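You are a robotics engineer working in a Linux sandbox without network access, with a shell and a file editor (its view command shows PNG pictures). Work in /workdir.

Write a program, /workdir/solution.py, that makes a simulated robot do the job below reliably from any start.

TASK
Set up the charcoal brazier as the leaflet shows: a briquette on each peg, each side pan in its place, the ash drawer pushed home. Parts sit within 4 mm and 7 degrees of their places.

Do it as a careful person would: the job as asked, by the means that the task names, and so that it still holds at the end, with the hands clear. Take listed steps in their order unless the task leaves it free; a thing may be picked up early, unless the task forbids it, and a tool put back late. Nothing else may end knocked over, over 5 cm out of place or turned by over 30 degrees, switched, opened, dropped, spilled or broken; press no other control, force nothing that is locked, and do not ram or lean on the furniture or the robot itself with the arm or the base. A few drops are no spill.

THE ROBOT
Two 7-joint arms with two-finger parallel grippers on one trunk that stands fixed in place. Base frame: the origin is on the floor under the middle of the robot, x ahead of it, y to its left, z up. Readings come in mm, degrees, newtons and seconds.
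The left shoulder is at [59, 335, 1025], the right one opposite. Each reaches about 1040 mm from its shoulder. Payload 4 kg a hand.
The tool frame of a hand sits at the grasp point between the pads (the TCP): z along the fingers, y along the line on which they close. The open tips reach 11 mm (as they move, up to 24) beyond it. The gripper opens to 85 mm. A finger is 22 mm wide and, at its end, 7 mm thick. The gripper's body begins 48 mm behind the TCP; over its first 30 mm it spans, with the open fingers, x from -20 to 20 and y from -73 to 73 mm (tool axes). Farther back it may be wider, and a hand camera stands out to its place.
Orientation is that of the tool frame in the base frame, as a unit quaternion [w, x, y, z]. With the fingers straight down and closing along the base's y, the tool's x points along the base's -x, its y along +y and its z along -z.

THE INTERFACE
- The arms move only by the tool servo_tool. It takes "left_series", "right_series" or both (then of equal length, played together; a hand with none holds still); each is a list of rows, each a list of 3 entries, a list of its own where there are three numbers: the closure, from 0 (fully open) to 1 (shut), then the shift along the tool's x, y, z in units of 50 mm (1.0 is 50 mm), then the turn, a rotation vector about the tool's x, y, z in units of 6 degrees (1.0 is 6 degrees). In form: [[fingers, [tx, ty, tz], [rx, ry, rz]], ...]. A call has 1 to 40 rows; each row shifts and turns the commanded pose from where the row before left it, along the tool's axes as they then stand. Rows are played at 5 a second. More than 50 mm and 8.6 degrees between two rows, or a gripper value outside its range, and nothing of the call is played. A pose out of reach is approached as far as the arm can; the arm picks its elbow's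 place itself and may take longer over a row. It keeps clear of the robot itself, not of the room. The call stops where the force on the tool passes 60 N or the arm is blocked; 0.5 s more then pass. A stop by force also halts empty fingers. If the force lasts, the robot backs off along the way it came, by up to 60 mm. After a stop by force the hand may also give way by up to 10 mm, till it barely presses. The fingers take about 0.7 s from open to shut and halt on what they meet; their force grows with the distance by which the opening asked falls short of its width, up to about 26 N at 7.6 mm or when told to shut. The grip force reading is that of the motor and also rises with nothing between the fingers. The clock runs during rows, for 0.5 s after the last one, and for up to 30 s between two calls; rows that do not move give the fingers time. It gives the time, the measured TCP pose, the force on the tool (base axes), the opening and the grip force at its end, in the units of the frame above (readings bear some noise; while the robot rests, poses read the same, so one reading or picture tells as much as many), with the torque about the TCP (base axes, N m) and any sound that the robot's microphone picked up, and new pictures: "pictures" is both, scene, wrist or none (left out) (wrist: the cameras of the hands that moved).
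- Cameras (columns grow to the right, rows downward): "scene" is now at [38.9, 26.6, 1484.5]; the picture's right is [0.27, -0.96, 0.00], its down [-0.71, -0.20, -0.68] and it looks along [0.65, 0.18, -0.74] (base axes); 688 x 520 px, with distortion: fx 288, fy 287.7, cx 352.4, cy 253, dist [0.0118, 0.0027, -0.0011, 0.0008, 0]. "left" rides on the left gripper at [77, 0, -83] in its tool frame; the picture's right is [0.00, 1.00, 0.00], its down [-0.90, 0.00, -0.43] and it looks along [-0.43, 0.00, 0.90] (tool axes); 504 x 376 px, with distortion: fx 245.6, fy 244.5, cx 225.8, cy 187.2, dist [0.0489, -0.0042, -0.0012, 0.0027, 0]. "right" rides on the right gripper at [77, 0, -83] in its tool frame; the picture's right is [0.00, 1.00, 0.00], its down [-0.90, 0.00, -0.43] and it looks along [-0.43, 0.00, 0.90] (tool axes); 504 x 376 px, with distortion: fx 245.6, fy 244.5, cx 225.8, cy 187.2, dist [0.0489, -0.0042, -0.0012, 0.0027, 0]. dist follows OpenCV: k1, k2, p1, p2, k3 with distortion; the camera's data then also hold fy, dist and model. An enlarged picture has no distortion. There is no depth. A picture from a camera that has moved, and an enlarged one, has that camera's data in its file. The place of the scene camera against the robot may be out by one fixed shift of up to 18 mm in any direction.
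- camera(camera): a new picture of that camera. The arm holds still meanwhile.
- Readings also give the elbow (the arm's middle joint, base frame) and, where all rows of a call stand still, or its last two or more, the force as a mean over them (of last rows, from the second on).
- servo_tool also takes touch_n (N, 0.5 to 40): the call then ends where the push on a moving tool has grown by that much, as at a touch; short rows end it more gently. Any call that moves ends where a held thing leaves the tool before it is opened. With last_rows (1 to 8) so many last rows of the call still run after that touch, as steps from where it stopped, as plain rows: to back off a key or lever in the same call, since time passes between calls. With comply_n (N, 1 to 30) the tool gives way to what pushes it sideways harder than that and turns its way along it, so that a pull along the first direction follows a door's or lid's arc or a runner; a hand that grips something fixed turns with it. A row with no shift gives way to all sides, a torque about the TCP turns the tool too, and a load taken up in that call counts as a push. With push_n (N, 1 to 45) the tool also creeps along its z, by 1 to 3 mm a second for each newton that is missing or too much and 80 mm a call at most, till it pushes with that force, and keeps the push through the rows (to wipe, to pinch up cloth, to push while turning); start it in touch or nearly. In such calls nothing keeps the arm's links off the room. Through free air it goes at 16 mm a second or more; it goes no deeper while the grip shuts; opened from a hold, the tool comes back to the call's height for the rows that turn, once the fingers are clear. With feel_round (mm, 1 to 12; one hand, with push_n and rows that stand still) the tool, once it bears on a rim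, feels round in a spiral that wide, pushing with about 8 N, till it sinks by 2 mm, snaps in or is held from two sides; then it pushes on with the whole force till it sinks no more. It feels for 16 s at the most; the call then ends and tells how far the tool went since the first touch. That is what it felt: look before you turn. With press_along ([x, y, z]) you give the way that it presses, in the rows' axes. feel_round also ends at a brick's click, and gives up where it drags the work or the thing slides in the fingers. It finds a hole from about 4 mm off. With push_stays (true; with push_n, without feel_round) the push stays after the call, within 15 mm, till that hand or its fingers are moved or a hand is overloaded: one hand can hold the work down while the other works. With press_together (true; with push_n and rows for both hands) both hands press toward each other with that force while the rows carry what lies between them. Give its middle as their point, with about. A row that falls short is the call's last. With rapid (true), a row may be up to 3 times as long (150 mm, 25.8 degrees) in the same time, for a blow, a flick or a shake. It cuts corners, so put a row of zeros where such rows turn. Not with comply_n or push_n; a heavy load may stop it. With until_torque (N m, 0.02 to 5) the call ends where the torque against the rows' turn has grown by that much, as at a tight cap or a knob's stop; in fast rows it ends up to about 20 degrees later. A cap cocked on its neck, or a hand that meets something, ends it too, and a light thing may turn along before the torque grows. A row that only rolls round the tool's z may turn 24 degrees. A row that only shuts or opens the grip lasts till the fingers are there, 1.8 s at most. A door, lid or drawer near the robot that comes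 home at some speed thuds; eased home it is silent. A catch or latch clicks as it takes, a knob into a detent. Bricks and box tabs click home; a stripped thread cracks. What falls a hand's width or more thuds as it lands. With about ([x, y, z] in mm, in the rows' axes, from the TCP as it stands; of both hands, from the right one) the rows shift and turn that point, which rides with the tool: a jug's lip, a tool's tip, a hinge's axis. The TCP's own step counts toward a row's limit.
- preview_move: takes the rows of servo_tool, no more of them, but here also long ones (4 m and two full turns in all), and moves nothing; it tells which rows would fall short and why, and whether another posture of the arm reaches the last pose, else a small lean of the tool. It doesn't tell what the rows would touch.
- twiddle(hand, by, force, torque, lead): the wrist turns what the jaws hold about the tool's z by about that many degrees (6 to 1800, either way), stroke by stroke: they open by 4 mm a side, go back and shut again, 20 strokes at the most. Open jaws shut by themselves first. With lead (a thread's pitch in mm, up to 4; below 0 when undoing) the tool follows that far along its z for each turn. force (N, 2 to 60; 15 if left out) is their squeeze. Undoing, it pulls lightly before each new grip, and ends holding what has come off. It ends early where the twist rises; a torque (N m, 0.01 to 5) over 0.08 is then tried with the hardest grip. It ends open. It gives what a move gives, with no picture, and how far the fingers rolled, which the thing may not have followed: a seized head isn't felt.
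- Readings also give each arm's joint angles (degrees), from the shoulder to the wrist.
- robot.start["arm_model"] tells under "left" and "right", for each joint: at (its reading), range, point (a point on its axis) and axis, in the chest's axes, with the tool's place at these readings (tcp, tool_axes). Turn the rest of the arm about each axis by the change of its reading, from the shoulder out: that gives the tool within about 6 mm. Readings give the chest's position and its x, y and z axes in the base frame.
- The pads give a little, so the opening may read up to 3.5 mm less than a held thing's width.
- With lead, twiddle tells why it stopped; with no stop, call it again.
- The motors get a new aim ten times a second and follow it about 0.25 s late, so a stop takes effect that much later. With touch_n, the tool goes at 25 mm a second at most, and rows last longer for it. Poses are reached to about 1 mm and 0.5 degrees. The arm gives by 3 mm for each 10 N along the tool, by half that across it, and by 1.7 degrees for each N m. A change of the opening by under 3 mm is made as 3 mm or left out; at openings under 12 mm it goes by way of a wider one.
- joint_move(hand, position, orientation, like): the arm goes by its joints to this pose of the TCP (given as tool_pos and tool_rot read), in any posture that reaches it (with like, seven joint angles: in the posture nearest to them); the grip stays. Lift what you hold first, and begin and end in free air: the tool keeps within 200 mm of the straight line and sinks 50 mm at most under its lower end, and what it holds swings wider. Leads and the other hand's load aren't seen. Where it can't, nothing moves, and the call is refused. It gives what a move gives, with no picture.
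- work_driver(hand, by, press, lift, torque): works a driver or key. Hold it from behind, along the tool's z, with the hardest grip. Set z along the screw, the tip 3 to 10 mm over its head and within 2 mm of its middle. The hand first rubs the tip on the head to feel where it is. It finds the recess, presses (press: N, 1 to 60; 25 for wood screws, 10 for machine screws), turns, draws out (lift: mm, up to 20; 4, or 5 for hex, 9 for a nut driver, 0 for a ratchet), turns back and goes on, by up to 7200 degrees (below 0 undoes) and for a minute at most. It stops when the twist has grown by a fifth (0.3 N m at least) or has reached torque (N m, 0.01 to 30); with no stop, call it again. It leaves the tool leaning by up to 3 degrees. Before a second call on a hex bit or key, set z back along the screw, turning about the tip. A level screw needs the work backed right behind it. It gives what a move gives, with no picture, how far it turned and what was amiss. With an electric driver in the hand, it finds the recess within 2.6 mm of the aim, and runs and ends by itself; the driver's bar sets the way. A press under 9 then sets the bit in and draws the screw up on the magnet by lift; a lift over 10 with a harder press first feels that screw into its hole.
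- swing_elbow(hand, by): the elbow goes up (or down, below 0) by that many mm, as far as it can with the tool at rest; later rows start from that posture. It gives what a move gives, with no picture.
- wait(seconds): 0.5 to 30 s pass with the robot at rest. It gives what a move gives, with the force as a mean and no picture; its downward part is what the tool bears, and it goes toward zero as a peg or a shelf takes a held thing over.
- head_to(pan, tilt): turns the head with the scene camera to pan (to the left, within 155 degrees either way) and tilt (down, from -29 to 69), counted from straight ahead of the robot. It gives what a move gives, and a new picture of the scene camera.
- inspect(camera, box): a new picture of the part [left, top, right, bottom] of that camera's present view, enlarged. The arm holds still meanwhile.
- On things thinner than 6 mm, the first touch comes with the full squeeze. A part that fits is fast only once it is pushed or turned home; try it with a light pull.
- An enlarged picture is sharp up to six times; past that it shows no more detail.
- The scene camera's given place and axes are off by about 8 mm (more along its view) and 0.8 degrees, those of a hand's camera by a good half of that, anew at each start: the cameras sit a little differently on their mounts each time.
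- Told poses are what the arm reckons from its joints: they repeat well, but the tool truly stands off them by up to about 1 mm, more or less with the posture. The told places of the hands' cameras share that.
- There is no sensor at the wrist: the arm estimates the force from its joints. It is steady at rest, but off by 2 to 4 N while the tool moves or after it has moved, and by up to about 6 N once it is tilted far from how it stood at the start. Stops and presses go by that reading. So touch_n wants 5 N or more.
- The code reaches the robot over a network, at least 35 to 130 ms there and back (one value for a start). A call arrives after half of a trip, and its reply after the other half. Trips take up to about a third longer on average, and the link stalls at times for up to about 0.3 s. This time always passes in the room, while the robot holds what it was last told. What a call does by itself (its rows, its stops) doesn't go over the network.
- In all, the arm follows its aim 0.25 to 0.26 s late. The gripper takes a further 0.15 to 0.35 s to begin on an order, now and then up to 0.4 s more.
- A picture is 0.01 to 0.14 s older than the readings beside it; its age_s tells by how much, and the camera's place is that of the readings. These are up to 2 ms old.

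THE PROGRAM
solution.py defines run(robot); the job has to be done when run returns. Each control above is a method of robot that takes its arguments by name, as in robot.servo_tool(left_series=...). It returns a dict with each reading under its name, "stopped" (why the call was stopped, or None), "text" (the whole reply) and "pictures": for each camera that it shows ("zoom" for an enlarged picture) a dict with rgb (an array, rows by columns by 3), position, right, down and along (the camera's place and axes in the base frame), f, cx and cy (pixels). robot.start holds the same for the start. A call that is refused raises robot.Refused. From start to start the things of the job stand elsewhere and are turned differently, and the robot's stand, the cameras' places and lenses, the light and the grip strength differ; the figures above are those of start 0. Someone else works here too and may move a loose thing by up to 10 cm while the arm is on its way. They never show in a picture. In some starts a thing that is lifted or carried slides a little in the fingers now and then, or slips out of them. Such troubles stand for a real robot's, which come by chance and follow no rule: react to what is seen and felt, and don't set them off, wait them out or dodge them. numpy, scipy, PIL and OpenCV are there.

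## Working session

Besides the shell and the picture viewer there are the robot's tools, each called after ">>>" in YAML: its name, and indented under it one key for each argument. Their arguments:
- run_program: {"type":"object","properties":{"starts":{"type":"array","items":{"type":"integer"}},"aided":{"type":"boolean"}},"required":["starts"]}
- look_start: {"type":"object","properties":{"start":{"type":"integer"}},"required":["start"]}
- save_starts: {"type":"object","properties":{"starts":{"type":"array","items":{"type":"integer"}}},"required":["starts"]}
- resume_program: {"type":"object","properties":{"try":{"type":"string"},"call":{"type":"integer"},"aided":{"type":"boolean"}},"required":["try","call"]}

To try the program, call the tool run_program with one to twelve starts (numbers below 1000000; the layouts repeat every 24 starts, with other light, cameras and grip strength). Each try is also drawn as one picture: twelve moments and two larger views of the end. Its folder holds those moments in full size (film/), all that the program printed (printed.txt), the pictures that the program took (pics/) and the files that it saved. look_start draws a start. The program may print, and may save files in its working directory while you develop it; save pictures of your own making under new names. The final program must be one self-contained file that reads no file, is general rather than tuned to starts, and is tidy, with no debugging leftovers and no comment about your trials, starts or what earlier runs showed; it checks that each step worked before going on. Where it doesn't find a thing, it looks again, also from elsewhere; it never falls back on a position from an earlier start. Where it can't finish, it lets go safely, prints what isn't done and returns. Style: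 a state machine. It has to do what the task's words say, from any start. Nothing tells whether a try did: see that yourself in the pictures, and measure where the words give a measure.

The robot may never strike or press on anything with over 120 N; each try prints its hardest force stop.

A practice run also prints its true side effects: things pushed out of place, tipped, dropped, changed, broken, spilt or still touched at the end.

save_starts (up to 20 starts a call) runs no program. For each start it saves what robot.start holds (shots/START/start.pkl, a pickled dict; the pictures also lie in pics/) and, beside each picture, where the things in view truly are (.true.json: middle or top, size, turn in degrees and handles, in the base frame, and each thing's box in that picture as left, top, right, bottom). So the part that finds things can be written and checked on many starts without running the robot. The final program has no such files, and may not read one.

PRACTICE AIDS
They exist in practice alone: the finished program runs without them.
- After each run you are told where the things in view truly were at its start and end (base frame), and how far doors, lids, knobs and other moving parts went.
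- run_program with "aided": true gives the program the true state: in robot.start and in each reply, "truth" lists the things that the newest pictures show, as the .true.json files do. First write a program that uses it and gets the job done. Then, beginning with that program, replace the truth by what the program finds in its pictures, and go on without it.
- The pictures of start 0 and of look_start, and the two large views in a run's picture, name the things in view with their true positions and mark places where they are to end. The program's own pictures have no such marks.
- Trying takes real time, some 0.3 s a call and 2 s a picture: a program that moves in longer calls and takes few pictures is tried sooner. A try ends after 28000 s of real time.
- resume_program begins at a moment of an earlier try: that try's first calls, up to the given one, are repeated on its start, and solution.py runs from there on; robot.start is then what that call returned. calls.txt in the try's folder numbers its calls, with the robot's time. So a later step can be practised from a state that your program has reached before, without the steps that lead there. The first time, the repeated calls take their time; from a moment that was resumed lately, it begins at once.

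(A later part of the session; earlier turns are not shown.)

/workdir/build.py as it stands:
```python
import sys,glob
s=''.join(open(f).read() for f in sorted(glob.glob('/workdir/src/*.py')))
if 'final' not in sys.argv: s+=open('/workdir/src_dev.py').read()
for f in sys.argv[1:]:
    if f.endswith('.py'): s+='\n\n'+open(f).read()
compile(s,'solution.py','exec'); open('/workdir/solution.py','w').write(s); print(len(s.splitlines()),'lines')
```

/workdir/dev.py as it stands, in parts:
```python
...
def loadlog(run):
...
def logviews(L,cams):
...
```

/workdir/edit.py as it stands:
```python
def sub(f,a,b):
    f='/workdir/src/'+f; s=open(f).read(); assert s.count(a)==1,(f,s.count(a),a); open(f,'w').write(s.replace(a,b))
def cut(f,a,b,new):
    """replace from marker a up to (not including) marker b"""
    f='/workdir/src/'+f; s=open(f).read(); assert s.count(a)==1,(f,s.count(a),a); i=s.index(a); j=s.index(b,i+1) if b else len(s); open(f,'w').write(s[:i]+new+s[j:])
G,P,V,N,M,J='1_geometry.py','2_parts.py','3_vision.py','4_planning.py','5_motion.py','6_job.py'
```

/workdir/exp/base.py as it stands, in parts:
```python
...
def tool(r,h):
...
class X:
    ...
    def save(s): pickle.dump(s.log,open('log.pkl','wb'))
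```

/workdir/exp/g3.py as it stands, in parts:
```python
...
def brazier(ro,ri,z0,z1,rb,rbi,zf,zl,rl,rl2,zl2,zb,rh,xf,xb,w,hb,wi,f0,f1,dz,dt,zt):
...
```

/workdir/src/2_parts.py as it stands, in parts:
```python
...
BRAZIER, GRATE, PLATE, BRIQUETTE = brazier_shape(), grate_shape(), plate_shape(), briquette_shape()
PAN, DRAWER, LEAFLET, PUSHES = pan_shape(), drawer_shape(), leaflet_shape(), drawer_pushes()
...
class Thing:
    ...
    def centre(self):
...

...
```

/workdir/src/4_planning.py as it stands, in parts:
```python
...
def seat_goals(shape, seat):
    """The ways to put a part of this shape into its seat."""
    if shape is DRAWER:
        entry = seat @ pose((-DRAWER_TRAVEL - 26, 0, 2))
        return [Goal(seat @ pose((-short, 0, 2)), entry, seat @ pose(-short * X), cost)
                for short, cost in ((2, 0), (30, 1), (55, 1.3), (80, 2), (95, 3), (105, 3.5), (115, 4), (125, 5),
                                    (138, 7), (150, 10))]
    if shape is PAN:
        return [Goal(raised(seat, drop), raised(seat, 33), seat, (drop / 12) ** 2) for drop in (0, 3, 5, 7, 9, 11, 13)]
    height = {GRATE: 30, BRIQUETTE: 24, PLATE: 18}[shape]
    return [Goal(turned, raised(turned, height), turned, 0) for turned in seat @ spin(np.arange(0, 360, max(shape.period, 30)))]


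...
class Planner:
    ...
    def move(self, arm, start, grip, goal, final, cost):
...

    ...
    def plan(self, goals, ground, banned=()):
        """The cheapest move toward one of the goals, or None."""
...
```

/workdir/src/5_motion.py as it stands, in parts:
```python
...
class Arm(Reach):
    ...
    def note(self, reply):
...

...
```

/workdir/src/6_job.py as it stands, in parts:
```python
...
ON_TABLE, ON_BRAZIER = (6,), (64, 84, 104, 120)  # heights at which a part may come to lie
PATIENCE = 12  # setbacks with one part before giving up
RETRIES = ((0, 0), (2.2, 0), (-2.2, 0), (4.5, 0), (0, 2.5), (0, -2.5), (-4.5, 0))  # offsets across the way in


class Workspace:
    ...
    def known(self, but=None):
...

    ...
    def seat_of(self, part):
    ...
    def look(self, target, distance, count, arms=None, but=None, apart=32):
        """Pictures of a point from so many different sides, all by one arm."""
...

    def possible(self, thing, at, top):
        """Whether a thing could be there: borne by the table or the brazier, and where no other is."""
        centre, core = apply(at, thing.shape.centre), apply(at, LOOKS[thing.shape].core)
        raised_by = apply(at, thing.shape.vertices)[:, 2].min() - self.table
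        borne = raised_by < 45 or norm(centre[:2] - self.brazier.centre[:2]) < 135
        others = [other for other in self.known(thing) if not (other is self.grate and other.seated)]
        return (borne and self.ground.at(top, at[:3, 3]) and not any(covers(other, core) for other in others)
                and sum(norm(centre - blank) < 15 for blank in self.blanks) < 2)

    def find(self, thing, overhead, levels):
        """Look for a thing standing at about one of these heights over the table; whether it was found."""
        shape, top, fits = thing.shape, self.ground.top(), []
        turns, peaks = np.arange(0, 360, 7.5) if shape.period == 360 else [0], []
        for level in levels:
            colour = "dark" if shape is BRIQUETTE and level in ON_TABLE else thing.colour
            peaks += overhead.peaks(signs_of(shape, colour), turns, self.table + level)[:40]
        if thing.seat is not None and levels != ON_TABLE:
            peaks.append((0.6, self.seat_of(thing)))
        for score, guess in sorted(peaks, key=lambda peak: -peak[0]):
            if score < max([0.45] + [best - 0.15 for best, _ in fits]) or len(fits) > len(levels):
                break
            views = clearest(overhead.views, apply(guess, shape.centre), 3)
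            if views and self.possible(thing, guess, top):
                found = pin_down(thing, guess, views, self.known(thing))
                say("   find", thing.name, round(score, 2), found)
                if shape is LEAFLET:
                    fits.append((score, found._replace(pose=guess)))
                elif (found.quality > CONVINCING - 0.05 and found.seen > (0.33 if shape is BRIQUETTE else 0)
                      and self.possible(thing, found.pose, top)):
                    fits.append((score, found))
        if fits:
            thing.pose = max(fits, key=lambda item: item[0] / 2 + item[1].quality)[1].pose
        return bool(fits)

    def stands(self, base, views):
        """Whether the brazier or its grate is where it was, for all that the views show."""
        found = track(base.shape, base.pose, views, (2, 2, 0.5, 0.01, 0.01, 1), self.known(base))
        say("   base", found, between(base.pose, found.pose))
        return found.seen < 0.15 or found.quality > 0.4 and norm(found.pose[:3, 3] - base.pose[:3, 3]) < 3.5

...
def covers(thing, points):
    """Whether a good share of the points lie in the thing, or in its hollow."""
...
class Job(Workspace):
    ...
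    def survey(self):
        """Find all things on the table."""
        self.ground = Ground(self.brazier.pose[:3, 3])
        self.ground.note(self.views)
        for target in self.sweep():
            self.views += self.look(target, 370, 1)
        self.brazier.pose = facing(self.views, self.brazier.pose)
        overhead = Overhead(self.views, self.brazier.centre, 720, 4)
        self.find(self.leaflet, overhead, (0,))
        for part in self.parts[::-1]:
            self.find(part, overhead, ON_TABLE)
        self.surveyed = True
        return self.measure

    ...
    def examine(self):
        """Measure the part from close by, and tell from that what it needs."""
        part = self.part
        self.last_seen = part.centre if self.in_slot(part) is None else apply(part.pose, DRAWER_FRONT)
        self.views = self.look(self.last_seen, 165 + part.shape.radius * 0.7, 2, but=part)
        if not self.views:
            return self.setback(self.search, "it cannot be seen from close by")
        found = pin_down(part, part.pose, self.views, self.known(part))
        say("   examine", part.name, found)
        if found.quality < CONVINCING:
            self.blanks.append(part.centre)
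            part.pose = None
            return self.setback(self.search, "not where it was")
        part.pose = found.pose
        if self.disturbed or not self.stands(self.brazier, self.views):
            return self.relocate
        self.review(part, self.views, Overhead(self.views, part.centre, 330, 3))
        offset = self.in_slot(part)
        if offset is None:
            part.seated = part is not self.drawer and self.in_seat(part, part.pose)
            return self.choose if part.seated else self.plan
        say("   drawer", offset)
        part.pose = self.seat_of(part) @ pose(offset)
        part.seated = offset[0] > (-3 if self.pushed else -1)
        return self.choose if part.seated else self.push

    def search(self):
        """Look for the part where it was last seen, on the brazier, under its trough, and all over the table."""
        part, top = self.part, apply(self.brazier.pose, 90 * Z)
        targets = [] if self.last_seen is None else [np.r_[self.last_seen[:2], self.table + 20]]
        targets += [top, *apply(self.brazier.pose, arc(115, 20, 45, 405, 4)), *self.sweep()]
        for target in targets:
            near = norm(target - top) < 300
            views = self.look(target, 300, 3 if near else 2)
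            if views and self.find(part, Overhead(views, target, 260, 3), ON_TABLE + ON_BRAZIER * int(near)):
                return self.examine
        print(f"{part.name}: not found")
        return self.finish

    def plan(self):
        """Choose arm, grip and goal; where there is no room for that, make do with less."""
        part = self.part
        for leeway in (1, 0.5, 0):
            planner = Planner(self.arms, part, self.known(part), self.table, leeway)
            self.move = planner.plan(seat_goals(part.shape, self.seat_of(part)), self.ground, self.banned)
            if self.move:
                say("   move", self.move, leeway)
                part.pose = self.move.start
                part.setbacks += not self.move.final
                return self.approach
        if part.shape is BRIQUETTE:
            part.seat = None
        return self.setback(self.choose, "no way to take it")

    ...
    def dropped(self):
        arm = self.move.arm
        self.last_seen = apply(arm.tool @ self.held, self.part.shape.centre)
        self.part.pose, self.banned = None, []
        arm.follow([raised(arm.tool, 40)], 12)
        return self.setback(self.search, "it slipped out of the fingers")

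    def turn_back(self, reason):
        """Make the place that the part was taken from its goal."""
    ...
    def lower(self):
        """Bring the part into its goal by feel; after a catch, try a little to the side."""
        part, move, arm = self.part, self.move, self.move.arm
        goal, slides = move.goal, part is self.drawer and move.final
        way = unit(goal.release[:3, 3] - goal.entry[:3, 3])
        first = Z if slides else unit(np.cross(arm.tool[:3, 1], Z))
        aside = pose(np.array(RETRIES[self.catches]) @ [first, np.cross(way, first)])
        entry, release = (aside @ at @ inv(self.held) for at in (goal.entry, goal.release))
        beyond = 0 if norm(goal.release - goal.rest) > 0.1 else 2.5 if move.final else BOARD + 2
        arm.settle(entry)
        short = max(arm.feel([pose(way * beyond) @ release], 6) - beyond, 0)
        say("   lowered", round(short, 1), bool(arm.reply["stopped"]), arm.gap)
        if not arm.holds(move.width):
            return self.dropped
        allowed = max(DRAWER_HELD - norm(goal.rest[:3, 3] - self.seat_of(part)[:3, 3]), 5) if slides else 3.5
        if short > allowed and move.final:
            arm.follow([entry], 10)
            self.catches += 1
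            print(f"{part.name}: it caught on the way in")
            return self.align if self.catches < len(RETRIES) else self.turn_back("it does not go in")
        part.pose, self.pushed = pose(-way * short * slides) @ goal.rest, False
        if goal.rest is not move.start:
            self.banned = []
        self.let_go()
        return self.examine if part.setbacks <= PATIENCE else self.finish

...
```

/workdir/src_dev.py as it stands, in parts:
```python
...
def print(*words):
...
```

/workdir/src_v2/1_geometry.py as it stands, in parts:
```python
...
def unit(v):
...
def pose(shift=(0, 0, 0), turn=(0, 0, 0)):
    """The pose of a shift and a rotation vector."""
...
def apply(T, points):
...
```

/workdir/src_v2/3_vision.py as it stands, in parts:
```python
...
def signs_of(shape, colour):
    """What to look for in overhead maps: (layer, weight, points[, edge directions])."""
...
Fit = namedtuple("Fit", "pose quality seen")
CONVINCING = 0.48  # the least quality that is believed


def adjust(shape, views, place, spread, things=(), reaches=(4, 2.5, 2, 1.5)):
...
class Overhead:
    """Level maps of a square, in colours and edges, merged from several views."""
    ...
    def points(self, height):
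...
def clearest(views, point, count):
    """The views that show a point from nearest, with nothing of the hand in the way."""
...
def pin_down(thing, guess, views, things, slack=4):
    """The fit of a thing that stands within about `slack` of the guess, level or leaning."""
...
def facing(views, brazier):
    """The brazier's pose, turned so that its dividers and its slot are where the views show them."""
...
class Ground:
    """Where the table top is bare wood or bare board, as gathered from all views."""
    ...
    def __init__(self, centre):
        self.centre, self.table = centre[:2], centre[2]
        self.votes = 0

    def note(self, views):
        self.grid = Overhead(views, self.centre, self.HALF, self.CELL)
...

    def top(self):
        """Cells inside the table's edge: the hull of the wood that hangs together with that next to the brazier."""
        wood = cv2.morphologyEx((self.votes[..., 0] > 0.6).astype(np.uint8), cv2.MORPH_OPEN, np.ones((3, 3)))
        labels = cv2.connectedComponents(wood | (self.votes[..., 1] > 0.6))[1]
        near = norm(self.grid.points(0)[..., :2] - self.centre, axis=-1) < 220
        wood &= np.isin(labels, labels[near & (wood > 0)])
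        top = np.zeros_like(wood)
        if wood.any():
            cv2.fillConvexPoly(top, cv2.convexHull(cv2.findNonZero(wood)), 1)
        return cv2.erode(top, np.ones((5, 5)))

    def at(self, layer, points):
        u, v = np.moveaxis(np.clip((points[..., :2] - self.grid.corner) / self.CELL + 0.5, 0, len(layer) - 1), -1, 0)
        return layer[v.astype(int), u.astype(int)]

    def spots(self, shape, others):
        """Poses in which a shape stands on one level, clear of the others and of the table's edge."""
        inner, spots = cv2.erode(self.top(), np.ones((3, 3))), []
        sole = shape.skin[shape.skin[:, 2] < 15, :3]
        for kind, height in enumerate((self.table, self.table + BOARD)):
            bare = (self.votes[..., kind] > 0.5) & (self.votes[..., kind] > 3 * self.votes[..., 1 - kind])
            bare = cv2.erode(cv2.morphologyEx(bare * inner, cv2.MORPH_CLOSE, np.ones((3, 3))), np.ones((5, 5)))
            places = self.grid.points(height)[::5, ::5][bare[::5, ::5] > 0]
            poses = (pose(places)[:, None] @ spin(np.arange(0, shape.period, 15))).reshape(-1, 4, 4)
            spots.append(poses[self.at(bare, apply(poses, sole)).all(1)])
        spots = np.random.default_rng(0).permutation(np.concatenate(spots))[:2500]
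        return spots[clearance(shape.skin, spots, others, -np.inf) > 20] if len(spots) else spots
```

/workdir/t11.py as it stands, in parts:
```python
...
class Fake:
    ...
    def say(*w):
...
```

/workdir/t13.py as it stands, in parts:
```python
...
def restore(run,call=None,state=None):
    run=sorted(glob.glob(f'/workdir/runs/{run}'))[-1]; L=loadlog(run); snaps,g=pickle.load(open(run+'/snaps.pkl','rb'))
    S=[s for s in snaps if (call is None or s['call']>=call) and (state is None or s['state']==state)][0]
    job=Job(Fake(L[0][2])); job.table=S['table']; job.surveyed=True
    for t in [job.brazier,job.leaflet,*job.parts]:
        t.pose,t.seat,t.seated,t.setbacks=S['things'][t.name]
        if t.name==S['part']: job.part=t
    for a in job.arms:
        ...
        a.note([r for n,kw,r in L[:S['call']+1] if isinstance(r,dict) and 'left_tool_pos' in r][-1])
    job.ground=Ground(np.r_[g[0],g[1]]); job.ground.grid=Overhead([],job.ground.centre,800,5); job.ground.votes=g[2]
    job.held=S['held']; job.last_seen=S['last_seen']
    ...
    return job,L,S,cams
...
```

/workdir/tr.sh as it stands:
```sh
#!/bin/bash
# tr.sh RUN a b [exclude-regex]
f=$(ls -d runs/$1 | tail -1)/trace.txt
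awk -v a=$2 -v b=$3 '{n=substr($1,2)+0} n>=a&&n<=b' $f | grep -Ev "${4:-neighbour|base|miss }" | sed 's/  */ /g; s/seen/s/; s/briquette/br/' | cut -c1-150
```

```bash
cd /workdir && ./tr.sh 012_start44 392 520 | head -60; python3 t12.py 012_start44 400 412 left | cut -c1-230
```

```text
[392] examine garlic pan q0.77 s0.85 at[ 730.5 -509.3 828. ] yaw-45.1 tilt0.0
[398] examine grill plate q0.89 s0.53 at[ 989.4 -137.3 748.2] yaw1.1 tilt0.0
[398] move right tilt54 w20 at[ 7. 2. 36.] c1.8 off-0 1
[403] near q0.90 s0.70 at[ 989.2 -137.3 748.3] yaw1.1 tilt0.2 [-0.2 -0. 0.1 0.1 0.2 -0. ]
[405] gap 19.5 25.9
[406] !! servo_tool stopped in row 4 (right hand): the arm was blocked; the commanded pose is now the measured one
[409] in hand q0.84 s0.56 at[ 663.7 -445.4 858.8] yaw-103.5 tilt1.7 [ 2.8 1.1 -0.9 0.4 -1.6 0.4]
[412] lowered 0.0 True 19.5
[421] examine grill plate q0.92 s0.76 at[ 663.3 -442.2 842.7] yaw-104.1 tilt0.0
[427] examine ash drawer q0.69 s0.42 at[838.9 -65.5 747.1] yaw-138.1 tilt0.0
[427] move right tilt30 w2 at[103. 4. 13.] c12.2 via[ 864. -168. 748.] 1
[432] near q0.68 s0.22 at[839.1 -65.9 747.5] yaw-138.5 tilt0.4 [ 0.1 0.4 0.3 0.3 -0.2 -0.4]
[434] gap 3.2 21.7
[438] in hand q0.70 s0.16 at[ 862.9 -168.4 765.6] yaw-89.8 tilt0.7 [ 0.3 -2. -2.1 -0.6 -0.4 0.2]
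[440] lowered 0 True 3.2
[449] examine ash drawer q0.64 s0.43 at[ 866. -167.8 747.3] yaw-90.1 tilt0.0
[449] move right tilt42 w6 at[-66. 30. 22.] c6.3 off2 1
[454] near q0.74 s0.25 at[ 865.8 -168.9 748.1] yaw-90.2 tilt0.1 [ 1.1 -0.2 0.8 0. -0.1 -0. ]
[456] gap 7.2 25.6
[460] in hand q0.75 s0.11 at[ 835. -262.9 753.8] yaw-133.7 tilt0.0 [-0.8 -1. -0.9 0.3 -0.1 -0.2]
[463] lowered 73.1 True 7.2
[464] !! ash drawer: it caught on the way in
[465] in hand q0.73 s0.11 at[ 834. -265.3 754.3] yaw-133.8 tilt0.5 [-0.7 -1. -0.5 -0.3 -0.1 -0.1]
[468] lowered 72.8 True 7.2
[469] !! ash drawer: it caught on the way in
[470] in hand q0.73 s0.10 at[ 833.9 -265.5 757.4] yaw-133.5 tilt0.5 [-0. -1.9 1.2 -0.5 -0.3 0. ]
[473] lowered 72.5 True 7.2
[474] !! ash drawer: it caught on the way in
[475] in hand q0.73 s0.11 at[ 836.6 -266.6 749.7] yaw-134.1 tilt1.1 [-1.2 -1.1 -0.9 0.1 0.4 -0.3]
[477] lowered 74.4 True 7.2
[478] !! ash drawer: it caught on the way in
[479] in hand q0.71 s0.11 at[ 833.9 -265.5 758.4] yaw-133.5 tilt0.9 [-0.3 -1.4 -0.3 -0.5 0.7 -0.1]
[482] lowered 1.8 False 7.2
[491] examine ash drawer q0.74 s0.21 at[ 766.2 -334.9 750.4] yaw-133.5 tilt2.5
[491] drawer [-96.9 -1.3 -6. ]
[496] pushed [-96.9 -1.3 -6. ] 0.0 5.2 None 0.0 [2.5, 0.7, -1.7]
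[504] examine ash drawer q0.61 s0.09 at[ 700.5 -402.9 751.8] yaw-134.3 tilt0.0
[504] drawer [-1.5 -0.4 -0.7]
[507] !! The brazier is set up.
400 preview_move 0 every row is in reach
401 servo_tool 0 [ 408.  478. 1104.] z [-0. -0. -1.] q [ 9. 10. 40. 87. -6. 86.  7.] elb [ 135.  325. 1439.] F [-1.  1.  1.] 
402 servo_tool 0 [ 408.  478. 1104.] z [-0. -0. -1.] q [ 9. 10. 40. 87. -6. 86.  7.] elb [ 135.  325. 1439.] F [-1.  2.  1.] 
404 servo_tool 0 [ 408.  478. 1104.] z [-0. -0. -1.] q [ 9. 10. 40. 87. -6. 86.  7.] elb [ 135.  325. 1439.] F [-1.  2.  1.] 
405 servo_tool 0 [ 408.  478. 1104.] z [-0. -0. -1.] q [ 9. 10. 40. 87. -6. 86.  7.] elb [ 135.  325. 1439.] F [-1.  2.  1.] 
406 servo_tool 0 [ 408.  478. 1104.] z [-0. -0. -1.] q [ 9. 10. 40. 87. -6. 86.  7.] elb [ 135.  325. 1439.] F [-1.  1.  1.] stopped in row 4 (right hand): the arm w
407 preview_move 0 every row is in reach
408 servo_tool 0 [ 408.  478. 1104.] z [-0. -0. -1.] q [ 9. 10. 40. 87. -6. 86.  7.] elb [ 135.  325. 1439.] F [-1.  2.  1.] 
410 servo_tool 0 [ 408.  478. 1104.] z [-0. -0. -1.] q [ 9. 10. 40. 87. -6. 86.  7.] elb [ 135.  325. 1439.] F [-1.  2.  1.] 
411 servo_tool 0 [ 408.  478. 1104.] z [-0. -0. -1.] q [ 9. 10. 40. 87. -6. 86.  7.] elb [ 135.  325. 1439.] F [-1.  2.  1.] 
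```

```bash
cd /workdir && ./tr.sh 012_start31 78 115; echo; grep -n -B6 -A6 "not where" runs/012_start33/trace.txt | grep -Ev "neighbour|base|miss " | cut -c1-150
```

```text
[86] brazier q0.70 s0.47 at[ 638.3 -414.7 740.2] yaw-137.9 tilt0.0 [-4.2 -1. -2.7 -0.3 -0. 0.1] [-0.1 1.2 1.3 -0.3 0.2 -0.1]
[92] examine fire grate q0.33 s0.99 at[ 818.6 -234.7 747.3] yaw16.7 tilt0.0
[92] !! fire grate: not where it was
[101] find fire grate 0.91 q0.62 s0.99 at[ 867.4 -217. 747.4] yaw15.7 tilt0.0
[107] examine fire grate q0.65 s1.00 at[ 867.3 -217. 747.5] yaw15.7 tilt0.0
[107] move right tilt30 w14 at[ 5. -1. 22.] c0.5 off-0 1
[112] near q0.63 s0.79 at[ 867.3 -216.5 747.8] yaw15.8 tilt0.2 [ 0.1 0.5 0.4 -0.2 -0.2 0.1]
[114] gap 13.5 27.6

68-[162]    examine briquette 4 q0.81 seen1.00 at[410.2 748.3 804.3] yaw-73.7 tilt0.0
73-[168]    examine briquette 1 q0.25 seen1.00 at[541.7 375.  745.7] yaw91.5 tilt4.6
74:[168] !! briquette 1: not where it was
75-[174]    find briquette 1 0.87 q0.82 seen1.00 at[530.9 371.  748. ] yaw38.7 tilt0.0
76-[174]    find briquette 1 0.85 q0.69 seen0.47 at[778.6 616.4 753. ] yaw30.9 tilt0.0
77-[180]    examine briquette 1 q0.86 seen1.00 at[530.8 370.9 748.5] yaw41.3 tilt0.0
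```

```bash
cd /workdir && python3 t12.py 012_start44 401 412 right | cut -c1-200; python3 - <<'E'
import sys; sys.path.insert(0,'/workdir')
from dev import *
L=loadlog('012_start44')
print(L[406][1]); print(L[406][2]['text'][:200])
for i in (405,406,408):
    for t in L[i][2].get('truth') or []:
        if 'plate' in t['name']: print(i,t['centre'],t['yaw'],t['tilt'])
E
```

```text
401 servo_tool 19 [ 954. -148.  817.] z [ 0.78  0.22 -0.59] q [  5.  71. -13.  51.  23.   5.  -8.] elb [ 457. -301. 1161.] F [-4. -3.  1.] 
402 servo_tool 3 [ 960. -146.  812.] z [ 0.78  0.22 -0.59] q [  5.  73. -14.  49.  23.   6.  -8.] elb [ 461. -301. 1151.] F [-3. -2.  2.] 
404 servo_tool 9 [ 977. -141.  799.] z [ 0.78  0.22 -0.59] q [  5.  77. -16.  41.  23.  10.  -6.] elb [ 469. -299. 1120.] F [-3. -4. -0.] 
405 servo_tool 3 [ 977. -141.  800.] z [ 0.78  0.22 -0.59] q [  5.  77. -17.  41.  23.  10.  -6.] elb [ 469. -300. 1121.] F [-4. -4.  0.] 
406 servo_tool 4 [ 971. -141.  800.] z [ 0.76  0.22 -0.61] q [  5.  76. -17.  41.  23.  12.  -5.] elb [ 467. -301. 1126.] F [-3. -2.  1.] stopped in row 4 (right hand): the arm w
407 preview_move 28 every row is in reach
408 servo_tool 31 [ 663. -430.  910.] z [ 0.02 -0.81 -0.59] q [ 41.  71.  69.  67.  -9.  66. -86.] elb [ 368.  -75. 1156.] F [-2.  0. -5.] 
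410 servo_tool 2 [ 663. -428.  911.] z [ 0.01 -0.79 -0.61] q [ 40.  70.  69.  67. -10.  67. -86.] elb [ 369.  -79. 1161.] F [-3. -0. -5.] 
411 servo_tool 2 [ 663. -428.  911.] z [ 0.01 -0.79 -0.61] q [ 40.  70.  69.  67. -10.  67. -86.] elb [ 369.  -79. 1161.] F [-3. -0. -6.] 
{'right_series': [[1.0, [0.13703464915360958, -0.0028274079345514264, -0.10586764576048685], [-0.002522913830458584, -0.0005783878009345638, -0.0047558315897922605]], [1.0, [0.1370296207948077, -0.0027311905727198933, -0.10587667989711354], [-0.002522913830458584, -0.0005783878009345638, -0.0047558315897922605]], [1.0, [0.13702454397054503, -0.002634973343817432, -0.10588568830720563], [-0.002522913830458584, -0.0005783878009345638, -0.0047558315897922605]], [1.0, [0, 0, 0], [0, 0, 0]]]}
t: 840.9
left_tool_pos: [408.1, 478.5, 1103.7]
left_tool_rot: [0.0, 0.979, 0.204, -0.001]
left_ft_force: [-0.9, 1.4, 1.0]
left_ft_torque: [-0.08, 0.05, 0.06]
left_finger_gap: 85.2
left_grip_force: 0.1
405 [989.0, -137.0, 772.0] -134.0 0
406 [983.0, -138.0, 772.0] -134.0 0
408 [663.0, -444.0, 883.0] 121.0 3
```

```bash
cd /workdir && cat > t22.py <<'E'
from t13 import *
job,L,S,cams=restore('012_start43',0,'measure')
top=job.ground.top()
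for p in ([536.7,158.3,756],[553,169,756],[728,245,757]): print(p, job.ground.at(top,np.array(p,float)))
im=np.dstack([top*90,(job.ground.votes[...,0]>0.6)*120,(job.ground.votes[...,1]>0.6)*200]).astype('uint8')
for t in job.known():
    u=((t.centre[:2]-job.ground.grid.corner)/5).astype(int); cv2.circle(im,tuple(int(x) for x in u),2,(255,255,255),-1)
u=((np.array([553,169])-job.ground.grid.corner)/5).astype(int); cv2.circle(im,tuple(int(x) for x in u),2,(255,0,0),-1)
Image.fromarray(cv2.resize(im[::-1],None,fx=2.5,fy=2.5,interpolation=cv2.INTER_NEAREST)).save('m.png')
E
python3 t22.py
```

```text
[536.7, 158.3, 756] 1
[553, 169, 756] 1
[728, 245, 757] 1
```

View /workdir/m.png

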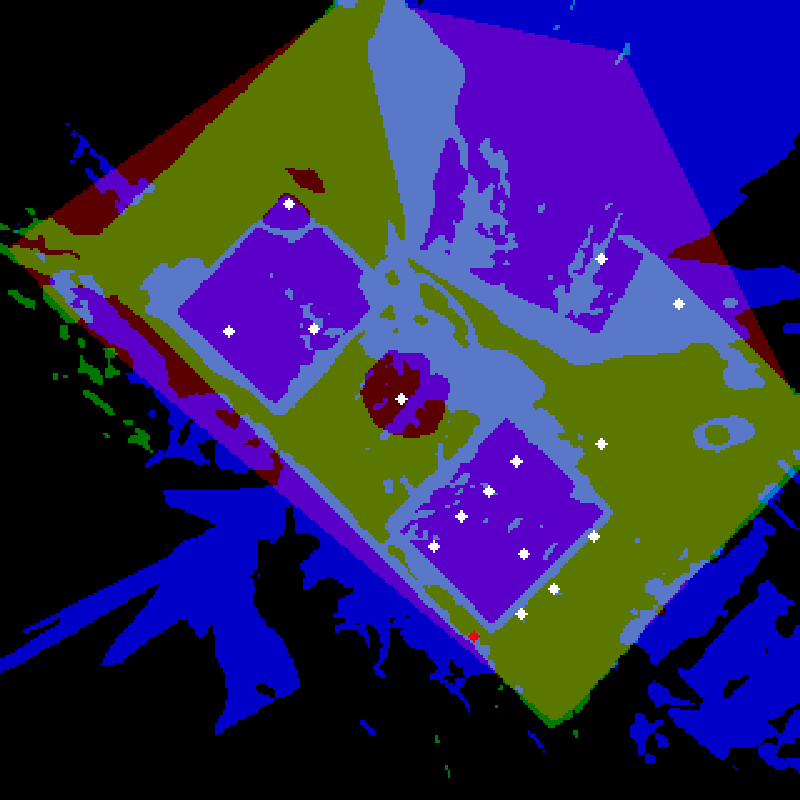

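```bash
cd /workdir && cat > t22.py <<'E'
from t13 import *
job,L,S,cams=restore('012_start43',0,'measure')
views=[v for v in logviews(L[:53],cams) if v.camera.name!='scene']
g=Ground(job.brazier.pose[:3,3]); g.note(views[:6])
for v in views[6:]: g.note([v])
job.ground=g
top=g.top()
for p in ([536.7,158.3,756],[553,169,756],[728,245,757]): print(p, g.at(top,np.array(p,float)))
im=np.dstack([top*90,(g.votes[...,0]>0.6)*120,(g.votes[...,1]>0.6)*200]).astype('uint8')
for t in job.known():
    u=((t.centre[:2]-g.grid.corner)/5).astype(int); cv2.circle(im,tuple(int(x) for x in u),2,(255,255,255),-1)
u=((np.array([553,169])-g.grid.corner)/5).astype(int); cv2.circle(im,tuple(int(x) for x in u),2,(255,0,0),-1)
Image.fromarray(cv2.resize(im[::-1],None,fx=2.5,fy=2.5,interpolation=cv2.INTER_NEAREST)).save('m.png')
print(len(views))
E
python3 t22.py
```

```text
[536.7, 158.3, 756] 0
[553, 169, 756] 1
[728, 245, 757] 1
14
```

View /workdir/m.png

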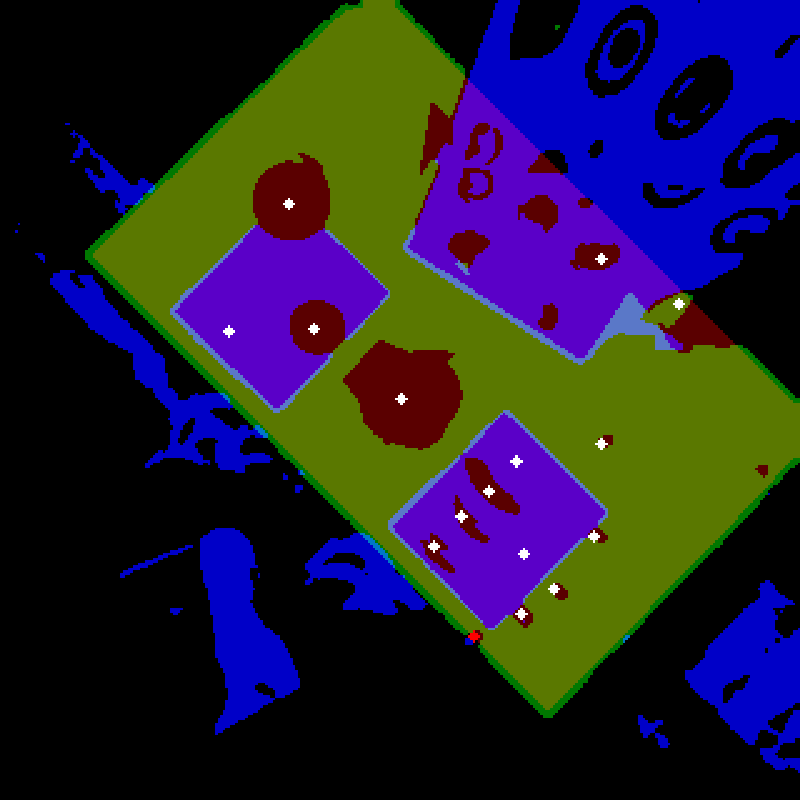

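```bash
cd /workdir && cp -r src src_v3 && cat > e.py <<'E'
from edit import *
# table outline frozen after the survey
sub(V,'''        self.votes = 0

''','''        self.votes, self.top = 0, None

''')
cut(V,'''    def top(self):''','''    def at(self, layer, points):''','''    def find_edge(self):
        """Mark the cells of the table top: the hull of the wood that hangs together with that next to the brazier."""
        wood = cv2.morphologyEx((self.votes[..., 0] > 0.6).astype(np.uint8), cv2.MORPH_OPEN, np.ones((3, 3)))
        labels = cv2.connectedComponents(wood | (self.votes[..., 1] > 0.6))[1]
        near = norm(self.grid.points(0)[..., :2] - self.centre, axis=-1) < 220
        wood &= np.isin(labels, labels[near & (wood > 0)])
        self.top = np.zeros_like(wood)
        if wood.any():
            cv2.fillConvexPoly(self.top, cv2.convexHull(cv2.findNonZero(wood)), 1)

''')
sub(V,"cv2.erode(self.top(), np.ones((3, 3))), []","cv2.erode(self.top, np.ones((7, 7))), []")
sub(V,'''CONVINCING = 0.48  # the least quality that is believed
''','''CONVINCING = 0.48  # the least quality that is believed
SURE = 0.58  # a quality that clutter does not reach by chance
''')
sub(J,"def possible(self, thing, at, top):","def possible(self, thing, at):")
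sub(J,'''        return (borne and self.ground.at(top, at[:3, 3]) and not any(covers(other, core) for other in others)
                and sum(norm(centre - blank) < 15 for blank in self.blanks) < 2)
''','''        return (borne and self.ground.at(self.ground.top, core).mean() > 0.4
                and not any(covers(other, core) for other in others)
                and sum(norm(centre - blank) < 15 for blank in self.blanks) < 2)
''')
cut(J,"    def find(self, thing, overhead, levels):","    def stands(",'''    def find(self, thing, overhead, levels, least=CONVINCING - 0.05):
        """Look for a thing at about one of these heights over the table; the quality of the find, or 0."""
        shape, fits = thing.shape, []
        turns, peaks = np.arange(0, 360, 7.5) if shape.period == 360 else [0], []
        for level in levels:
            colour = "dark" if shape is BRIQUETTE and level in ON_TABLE else thing.colour
            peaks += overhead.peaks(signs_of(shape, colour), turns, self.table + level)[:40]
        if thing.seat is not None and levels != ON_TABLE:
            peaks.append((0.6, self.seat_of(thing)))
        for score, guess in sorted(peaks, key=lambda peak: -peak[0]):
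            if score < max([0.45] + [best - 0.15 for best, found in fits if found.quality > SURE or shape is LEAFLET]):
                break
            views = clearest(overhead.views, apply(guess, shape.centre), 3)
            if views and len(fits) <= len(levels) and self.possible(thing, guess):
                found = pin_down(thing, guess, views, self.known(thing))
                say("   find", thing.name, round(score, 2), found)
                if shape is LEAFLET:
                    fits.append((score, found._replace(pose=guess)))
                elif found.quality > least and found.seen > 0.33 * (shape is BRIQUETTE) and self.possible(thing, found.pose):
                    fits.append((score, found))
        if not fits:
            return 0
        thing.pose, quality, _ = max(fits, key=lambda item: item[0] / 2 + item[1].quality)[1]
        return quality

''')
sub(J,'''        self.brazier.pose = facing(self.views, self.brazier.pose)
        overhead''','''        self.ground.find_edge()
        self.brazier.pose = facing(self.views, self.brazier.pose)
        overhead''')
cut(J,'''        for target in targets:
            near =''','''    def plan(self):''','''        best = CONVINCING - 0.05
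        for target in targets:
            near = norm(target - top) < 300
            views = self.look(target, 300, 3 if near else 2, but=part)
            if views:
                levels = ON_TABLE + ON_BRAZIER * int(near)
                best = max(best, self.find(part, Overhead(views, target, 260, 3), levels, best))
            if best > SURE:
                break
        if part.pose is None:
            print(f"{part.name}: not found")
            return self.finish
        return self.examine

''')
sub(J,'''        part, top = self.part, apply(self.brazier.pose, 90 * Z)
''','''        part, top = self.part, apply(self.brazier.pose, 90 * Z)
        part.pose = None
''')
sub(J,'''            self.blanks.append(part.centre)
            part.pose = None
''','''            self.blanks.append(part.centre)
''')
sub(J,"        self.part.pose, self.banned = None, []\n","        self.banned = []\n")
# entries clear of the neighbours
sub(N,"{GRATE: 30, BRIQUETTE: 24, PLATE: 18}","{GRATE: 30, BRIQUETTE: 46, PLATE: 24}")
# retries
sub(J,'''RETRIES = ((0, 0), (2.2, 0), (-2.2, 0), (4.5, 0), (0, 2.5), (0, -2.5), (-4.5, 0))  # offsets across the way in
''','''RETRIES = ((0, 0), (2.2, 0), (-2.2, 0), (0, 2.2), (0, -2.2), (4.5, 0), (-4.5, 0))  # level offsets to try at a seat
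SLOT_RETRIES = (0, 2.5, -2.5, 5, 7.5, -5, 10)  # heights to try at the drawer's slot
''')
sub(J,'''        first = Z if slides else unit(np.cross(arm.tool[:3, 1], Z))
        aside = pose(np.array(RETRIES[self.catches]) @ [first, np.cross(way, first)])
''','''        if slides:  # a drawer that is only pinched by a wall lets its nose hang
            aside = pose((SLOT_RETRIES[self.catches] + (2.5 if move.width < 10 else -1)) * Z)
        else:
            closing = unit(arm.tool[:3, 1] * [1, 1, 0])
            aside = pose(np.array(RETRIES[self.catches]) @ [np.cross(closing, Z), closing])
''')
sub(J,'''            return self.align if self.catches < len(RETRIES) else self.turn_back("it does not go in")
''','''            if self.catches == len(RETRIES):
                return self.turn_back("it does not go in")
            return self.lower if slides else self.align
''')
E
python3 e.py && grep -n "\.top\b\|top()" src/*.py t*.py dev.py | cut -c1-140; sed -i 's/job.ground.votes=g\[2\]/job.ground.votes=g[2]; job.ground.find_edge()/' t13.py; cat t11.py
```

```text
src/3_vision.py:424:        self.votes, self.top = 0, None
src/3_vision.py:436:        self.top = np.zeros_like(wood)
src/3_vision.py:438:            cv2.fillConvexPoly(self.top, cv2.convexHull(cv2.findNonZero(wood)), 1)
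src/3_vision.py:446:        inner, spots = cv2.erode(self.top, np.ones((7, 7))), []
src/6_job.py:138:        return (borne and self.ground.at(self.ground.top, core).mean() > 0.4
t22.py:7:top=g.top()
t4.py:16:    g=J.ground; im=np.dstack([g.votes[...,0]*60,g.votes[...,1]*60,g.top()*120]).clip(0,255).astype('uint8')
"""survey finds on logged views"""
from t6 import *
import dev
from multiprocessing import Pool
class Fake:
    def __init__(s,L): s.start=L[0][2]
def one(run):
    L,tr,cams,B=setup(run); n=[int(re.match(r'\[(\d+)',l)[1]) for l in tr if ' find ' in l][0]
    V=logviews(L[:n+1],cams); j=Job(Fake(L)); j.brazier.pose=B; j.table=B[2,3]; j.ground=Ground(B[:3,3]); j.ground.note(V); TT=truth_of(L,n+1); out=[run]
    def say(*w):
        if w[0].strip()=='find': out.append(f'   {w[1][:11]:11s} {w[2]} q{w[3].quality:.2f} '+err([t for t in [j.leaflet]+j.parts if t.name==w[1]][0].shape,w[3].pose,TT))
    dev.say=say; t0=time.time()
    O=Overhead(V,j.brazier.centre,720,4); j.find(j.leaflet,O,(0,))
    for p in j.parts[::-1]:
        if not j.find(p,O,ON_TABLE): out.append('MISSING '+p.name)
    return out+[f'{time.time()-t0:.0f}s']
for o in Pool(2).map(one,sys.argv[1:]): print('\n'.join(o))
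```

```bash
cd /workdir && cat > e.py <<'E'
from edit import *
sub(J,'''            if score < max([0.45] + [best - 0.15 for best, found in fits if found.quality > SURE or shape is LEAFLET]):
                break
''','''            good = [best for best, found in fits if found.quality > SURE or shape is LEAFLET]
            if score < max(good + [0.6]) - 0.15 or len(good) > len(levels):
                break
''')
sub(J,"if views and len(fits) <= len(levels) and self.possible(thing, guess):","if views and self.possible(thing, guess):")
E
python3 e.py && sed -i 's/j.ground.note(V); TT/j.ground.note(V); j.ground.find_edge(); TT/' t11.py && timeout 560 python3 t11.py 012_start43 012_start40 012_start31 012_start38 | cut -c1-110
```

```text
runs/012_start40 0.71 0.76 d[ 0.1 -0.9  2.5] yaw-0.3 tilt0/0 [-1.7  -1.94 -3.03 -0.62 -0.08  0.2 ] [ 0.12 -2.0
runs/012_start31 0.68 0.7 d[ 1.3 -0.7  2.3] yaw0.1 tilt0/0 [-4.07 -1.17 -2.88 -0.35 -0.06  0.12] [-0.15  1.29 
runs/012_start43 0.7 0.74 d[-0.4  0.1  1.8] yaw0.3 tilt0/0 [-0.85  1.11 -7.74  0.24  0.29  0.01] [ 4.77  1.36 
runs/012_start38 0.66 0.72 d[1.2 0.2 4.2] yaw0.4 tilt0/0 [-2.95  5.24  9.41  0.09 -0.36 -0.05] [2.45 1.66 2.28
012_start43
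   leaflet     0.79 q0.56 
   leaflet     0.72 q0.14 
   ash drawer  1.1 q0.62 d[-0.3  1.6 -1. ] yaw0.8 tilt0/0
   grill plate 0.96 q0.73 d[-1.2 -0.  -2.1] yaw2.2 tilt0/0
   garlic pan  0.7 q0.68 d[ 0.7  0.9 -8.1] yaw-0.3 tilt0/0
   chilli pan  0.91 q0.74 d[ 0.1 -0.7 -1.1] yaw-0.6 tilt0/0
   corn pan    1.0 q0.72 d[ 0.5 -0.1 -3.2] yaw0.3 tilt0/0
   kimchi pan  0.84 q0.77 d[-2.  -3.3  1.7] yaw0.1 tilt16/0
   briquette 6 0.91 q0.69 d[ 0.6  0.2 -1.5] yaw2.2 tilt20/22
   briquette 6 0.89 q0.77 d[ 0.1 -0.4 -1.7] yaw-1.8 tilt0/0
   briquette 5 0.91 q0.69 d[ 0.6  0.2 -1.5] yaw2.2 tilt20/22
   briquette 5 0.76 q0.68 d[-0.5  0.5  1.4] yaw-19.3 tilt92/90
   briquette 4 0.76 q0.68 d[-0.5  0.5  1.4] yaw-19.3 tilt92/90
   briquette 4 0.74 q0.79 d[ 0.1  0.2 -0.6] yaw0.7 tilt0/0
   briquette 3 0.76 q0.68 d[-0.5  0.5  1.4] yaw-19.3 tilt92/90
   briquette 3 0.74 q0.75 d[-0.4 -0.8 -0.5] yaw-0.1 tilt16/17
   briquette 2 0.76 q0.68 d[-0.5  0.5  1.4] yaw-19.3 tilt92/90
   briquette 2 0.69 q0.53 d[151.4 275.2  12.2] yaw0.8 tilt25/0
   briquette 1 0.69 q0.53 d[151.4 275.2  12.2] yaw0.8 tilt25/0
   briquette 1 0.6 q0.68 d[-1.1  0.4  0.7] yaw7.2 tilt90/90
   briquette 1 0.52 q0.29 d[-167.1   45.9    8. ] yaw-7.9 tilt96/0
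   briquette 1 0.5 q0.52 d[-646.1  508.4   -3.9] yaw-24.8 tilt87/0
   briquette 1 0.5 q0.36 d[-545.9  260.9    0. ] yaw-22.5 tilt84/0
   briquette 1 0.48 q0.27 d[-589.9  265.9   -3. ] yaw9.3 tilt84/0
   briquette 1 0.47 q0.31 d[-439.3  420.1   -0. ] yaw-7.6 tilt13/0
   briquette 1 0.47 q0.36 d[-605.5  257.5    0.6] yaw7.6 tilt11/0
   fire grate  0.83 q0.61 d[-0.6  0.3 -1.5] yaw0.4 tilt0/0
42s
012_start40
   leaflet     0.79 q0.50 
   leaflet     0.68 q0.22 
   ash drawer  1.05 q0.66 d[ 0.6 -0.8 -0.4] yaw0.3 tilt0/0
   grill plate 0.93 q0.72 d[ 0.9 -0.2  0. ] yaw-1.6 tilt0/0
   garlic pan  0.79 q0.60 d[-0.6  0.9 -1.4] yaw-1.5 tilt4/5
   chilli pan  0.89 q0.72 d[ 0.4 -0.6 -0.2] yaw-0.3 tilt0/0
   corn pan    0.98 q0.71 d[ 1.2 -0.6  0.6] yaw-0.7 tilt0/0
   kimchi pan  0.86 q0.69 d[-1.4 -1.4 -0.9] yaw-0.1 tilt0/0
   briquette 6 0.92 q0.74 d[ 0.5 -0.1  0.6] yaw-15.8 tilt95/90
   briquette 6 0.92 q0.75 d[ 0.7 -0.2  1.2] yaw-2.8 tilt21/23
   briquette 5 0.92 q0.74 d[ 0.5 -0.1  0.6] yaw-15.8 tilt95/90
   briquette 5 0.91 q0.81 d[ 0.4 -0.6  0.4] yaw-0.6 tilt0/0
   briquette 4 0.92 q0.74 d[ 0.5 -0.1  0.6] yaw-15.8 tilt95/90
   briquette 4 0.9 q0.82 d[ 0.3 -0.1  0.6] yaw-1.0 tilt0/0
   briquette 3 0.92 q0.74 d[ 0.5 -0.1  0.6] yaw-15.8 tilt95/90
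   briquette 3 0.9 q0.82 d[ 0.4 -0.5 -0.3] yaw0.4 tilt0/0
   briquette 2 0.92 q0.74 d[ 0.5 -0.1  0.6] yaw-15.8 tilt95/90
   briquette 2 0.88 q0.79 d[ 0.3  0.1 -1.1] yaw-0.3 tilt0/0
   briquette 1 0.92 q0.74 d[ 0.5 -0.1  0.6] yaw-15.8 tilt95/90
   fire grate  0.83 q0.63 d[-0.2 -1.3 -0.3] yaw-0.1 tilt0/0
33s
012_start31
   leaflet     0.82 q0.54 
   leaflet     0.8 q0.47 
   ash drawer  1.12 q0.66 d[ 1.5 -0.9 -0.6] yaw0.0 tilt0/0
   grill plate 1.02 q0.71 d[1.  0.2 0.4] yaw2.5 tilt6/5
   garlic pan  0.78 q0.60 d[ 2.3 -1.9 -4. ] yaw0.2 tilt0/0
   chilli pan  0.9 q0.70 d[ 2.2 -0.8  0.1] yaw-0.3 tilt0/0
   corn pan    0.99 q0.74 d[ 1.8 -0.2 -3. ] yaw-0.0 tilt3/0
   kimchi pan  0.88 q0.68 d[ 0.6 -1.9 -1. ] yaw0.1 tilt0/0
   briquette 6 0.9 q0.76 d[ 2.3 -0.7 -1.9] yaw-0.6 tilt0/0
   briquette 6 0.89 q0.74 d[ 2.1 -1.9  0.3] yaw-1.3 tilt16/18
   briquette 5 0.89 q0.74 d[ 2.1 -1.9  0.3] yaw-1.3 tilt16/18
   briquette 5 0.88 q0.74 d[ 2.7 -0.6 -1.7] yaw0.4 tilt0/0
   briquette 4 0.88 q0.74 d[ 2.7 -0.6 -1.7] yaw0.4 tilt0/0
   briquette 4 0.87 q0.71 d[ 2.2 -1.2  0.3] yaw0.5 tilt0/0
   briquette 3 0.87 q0.71 d[ 2.2 -1.2  0.3] yaw0.5 tilt0/0
   briquette 3 0.86 q0.72 d[ 1.8 -1.4 -0.7] yaw-0.2 tilt0/0
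   briquette 2 0.87 q0.71 d[ 2.2 -1.2  0.3] yaw0.5 tilt0/0
   briquette 2 0.86 q0.70 d[ 1.5 -1.4 -0.6] yaw0.1 tilt0/0
   briquette 1 0.86 q0.70 d[ 1.5 -1.4 -0.6] yaw0.1 tilt0/0
   fire grate  0.86 q0.68 d[ 1.6 -0.6 -0.9] yaw-0.3 tilt0/0
35s
012_start38
   leaflet     0.81 q0.56 
   leaflet     0.76 q0.21 
   ash drawer  1.05 q0.64 d[ 0.4 -0.7  3.8] yaw-0.1 tilt5/0
   grill plate 0.88 q0.68 d[ 0.7 -0.2  1.6] yaw2.1 tilt0/0
   garlic pan  0.91 q0.61 d[2.2 1.2 0.4] yaw-0.7 tilt0/3
   chilli pan  0.86 q0.69 d[ 2.  -0.1  3.7] yaw-0.0 tilt4/0
   corn pan    0.98 q0.69 d[ 2.6 -0.3  1.7] yaw0.3 tilt0/0
   kimchi pan  0.77 q0.76 d[-0.   0.3  1.2] yaw-0.4 tilt6/0
   briquette 6 0.92 q0.75 d[ 0.2 -0.4  3. ] yaw-1.9 tilt0/0
   briquette 6 0.91 q0.74 d[1.3 0.1 1.2] yaw-5.1 tilt0/0
   briquette 5 0.91 q0.74 d[1.3 0.1 1.2] yaw-5.1 tilt0/0
   briquette 5 0.89 q0.74 d[1.2 0.2 1.1] yaw2.5 tilt0/0
   briquette 4 0.89 q0.74 d[1.2 0.2 1.1] yaw2.5 tilt0/0
   briquette 4 0.89 q0.78 d[ 1.2 -0.3  0.8] yaw-0.8 tilt0/0
   briquette 3 0.89 q0.74 d[1.2 0.2 1.1] yaw2.5 tilt0/0
   briquette 3 0.88 q0.72 d[0.9 0.1 0.2] yaw1.2 tilt0/0
   briquette 2 0.88 q0.72 d[0.9 0.1 0.2] yaw1.2 tilt0/0
   briquette 2 0.82 q0.70 d[ 0.4 -0.6  0.8] yaw-1.5 tilt20/23
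   briquette 1 0.82 q0.70 d[ 0.4 -0.6  0.8] yaw-1.5 tilt20/23
   fire grate  0.84 q0.58 d[ 1.7 -0.2  0.7] yaw-0.3 tilt0/0
33s
```

```bash
cd /workdir && python3 build.py && python3 -c "import solution"
```

```text
1832 lines
```

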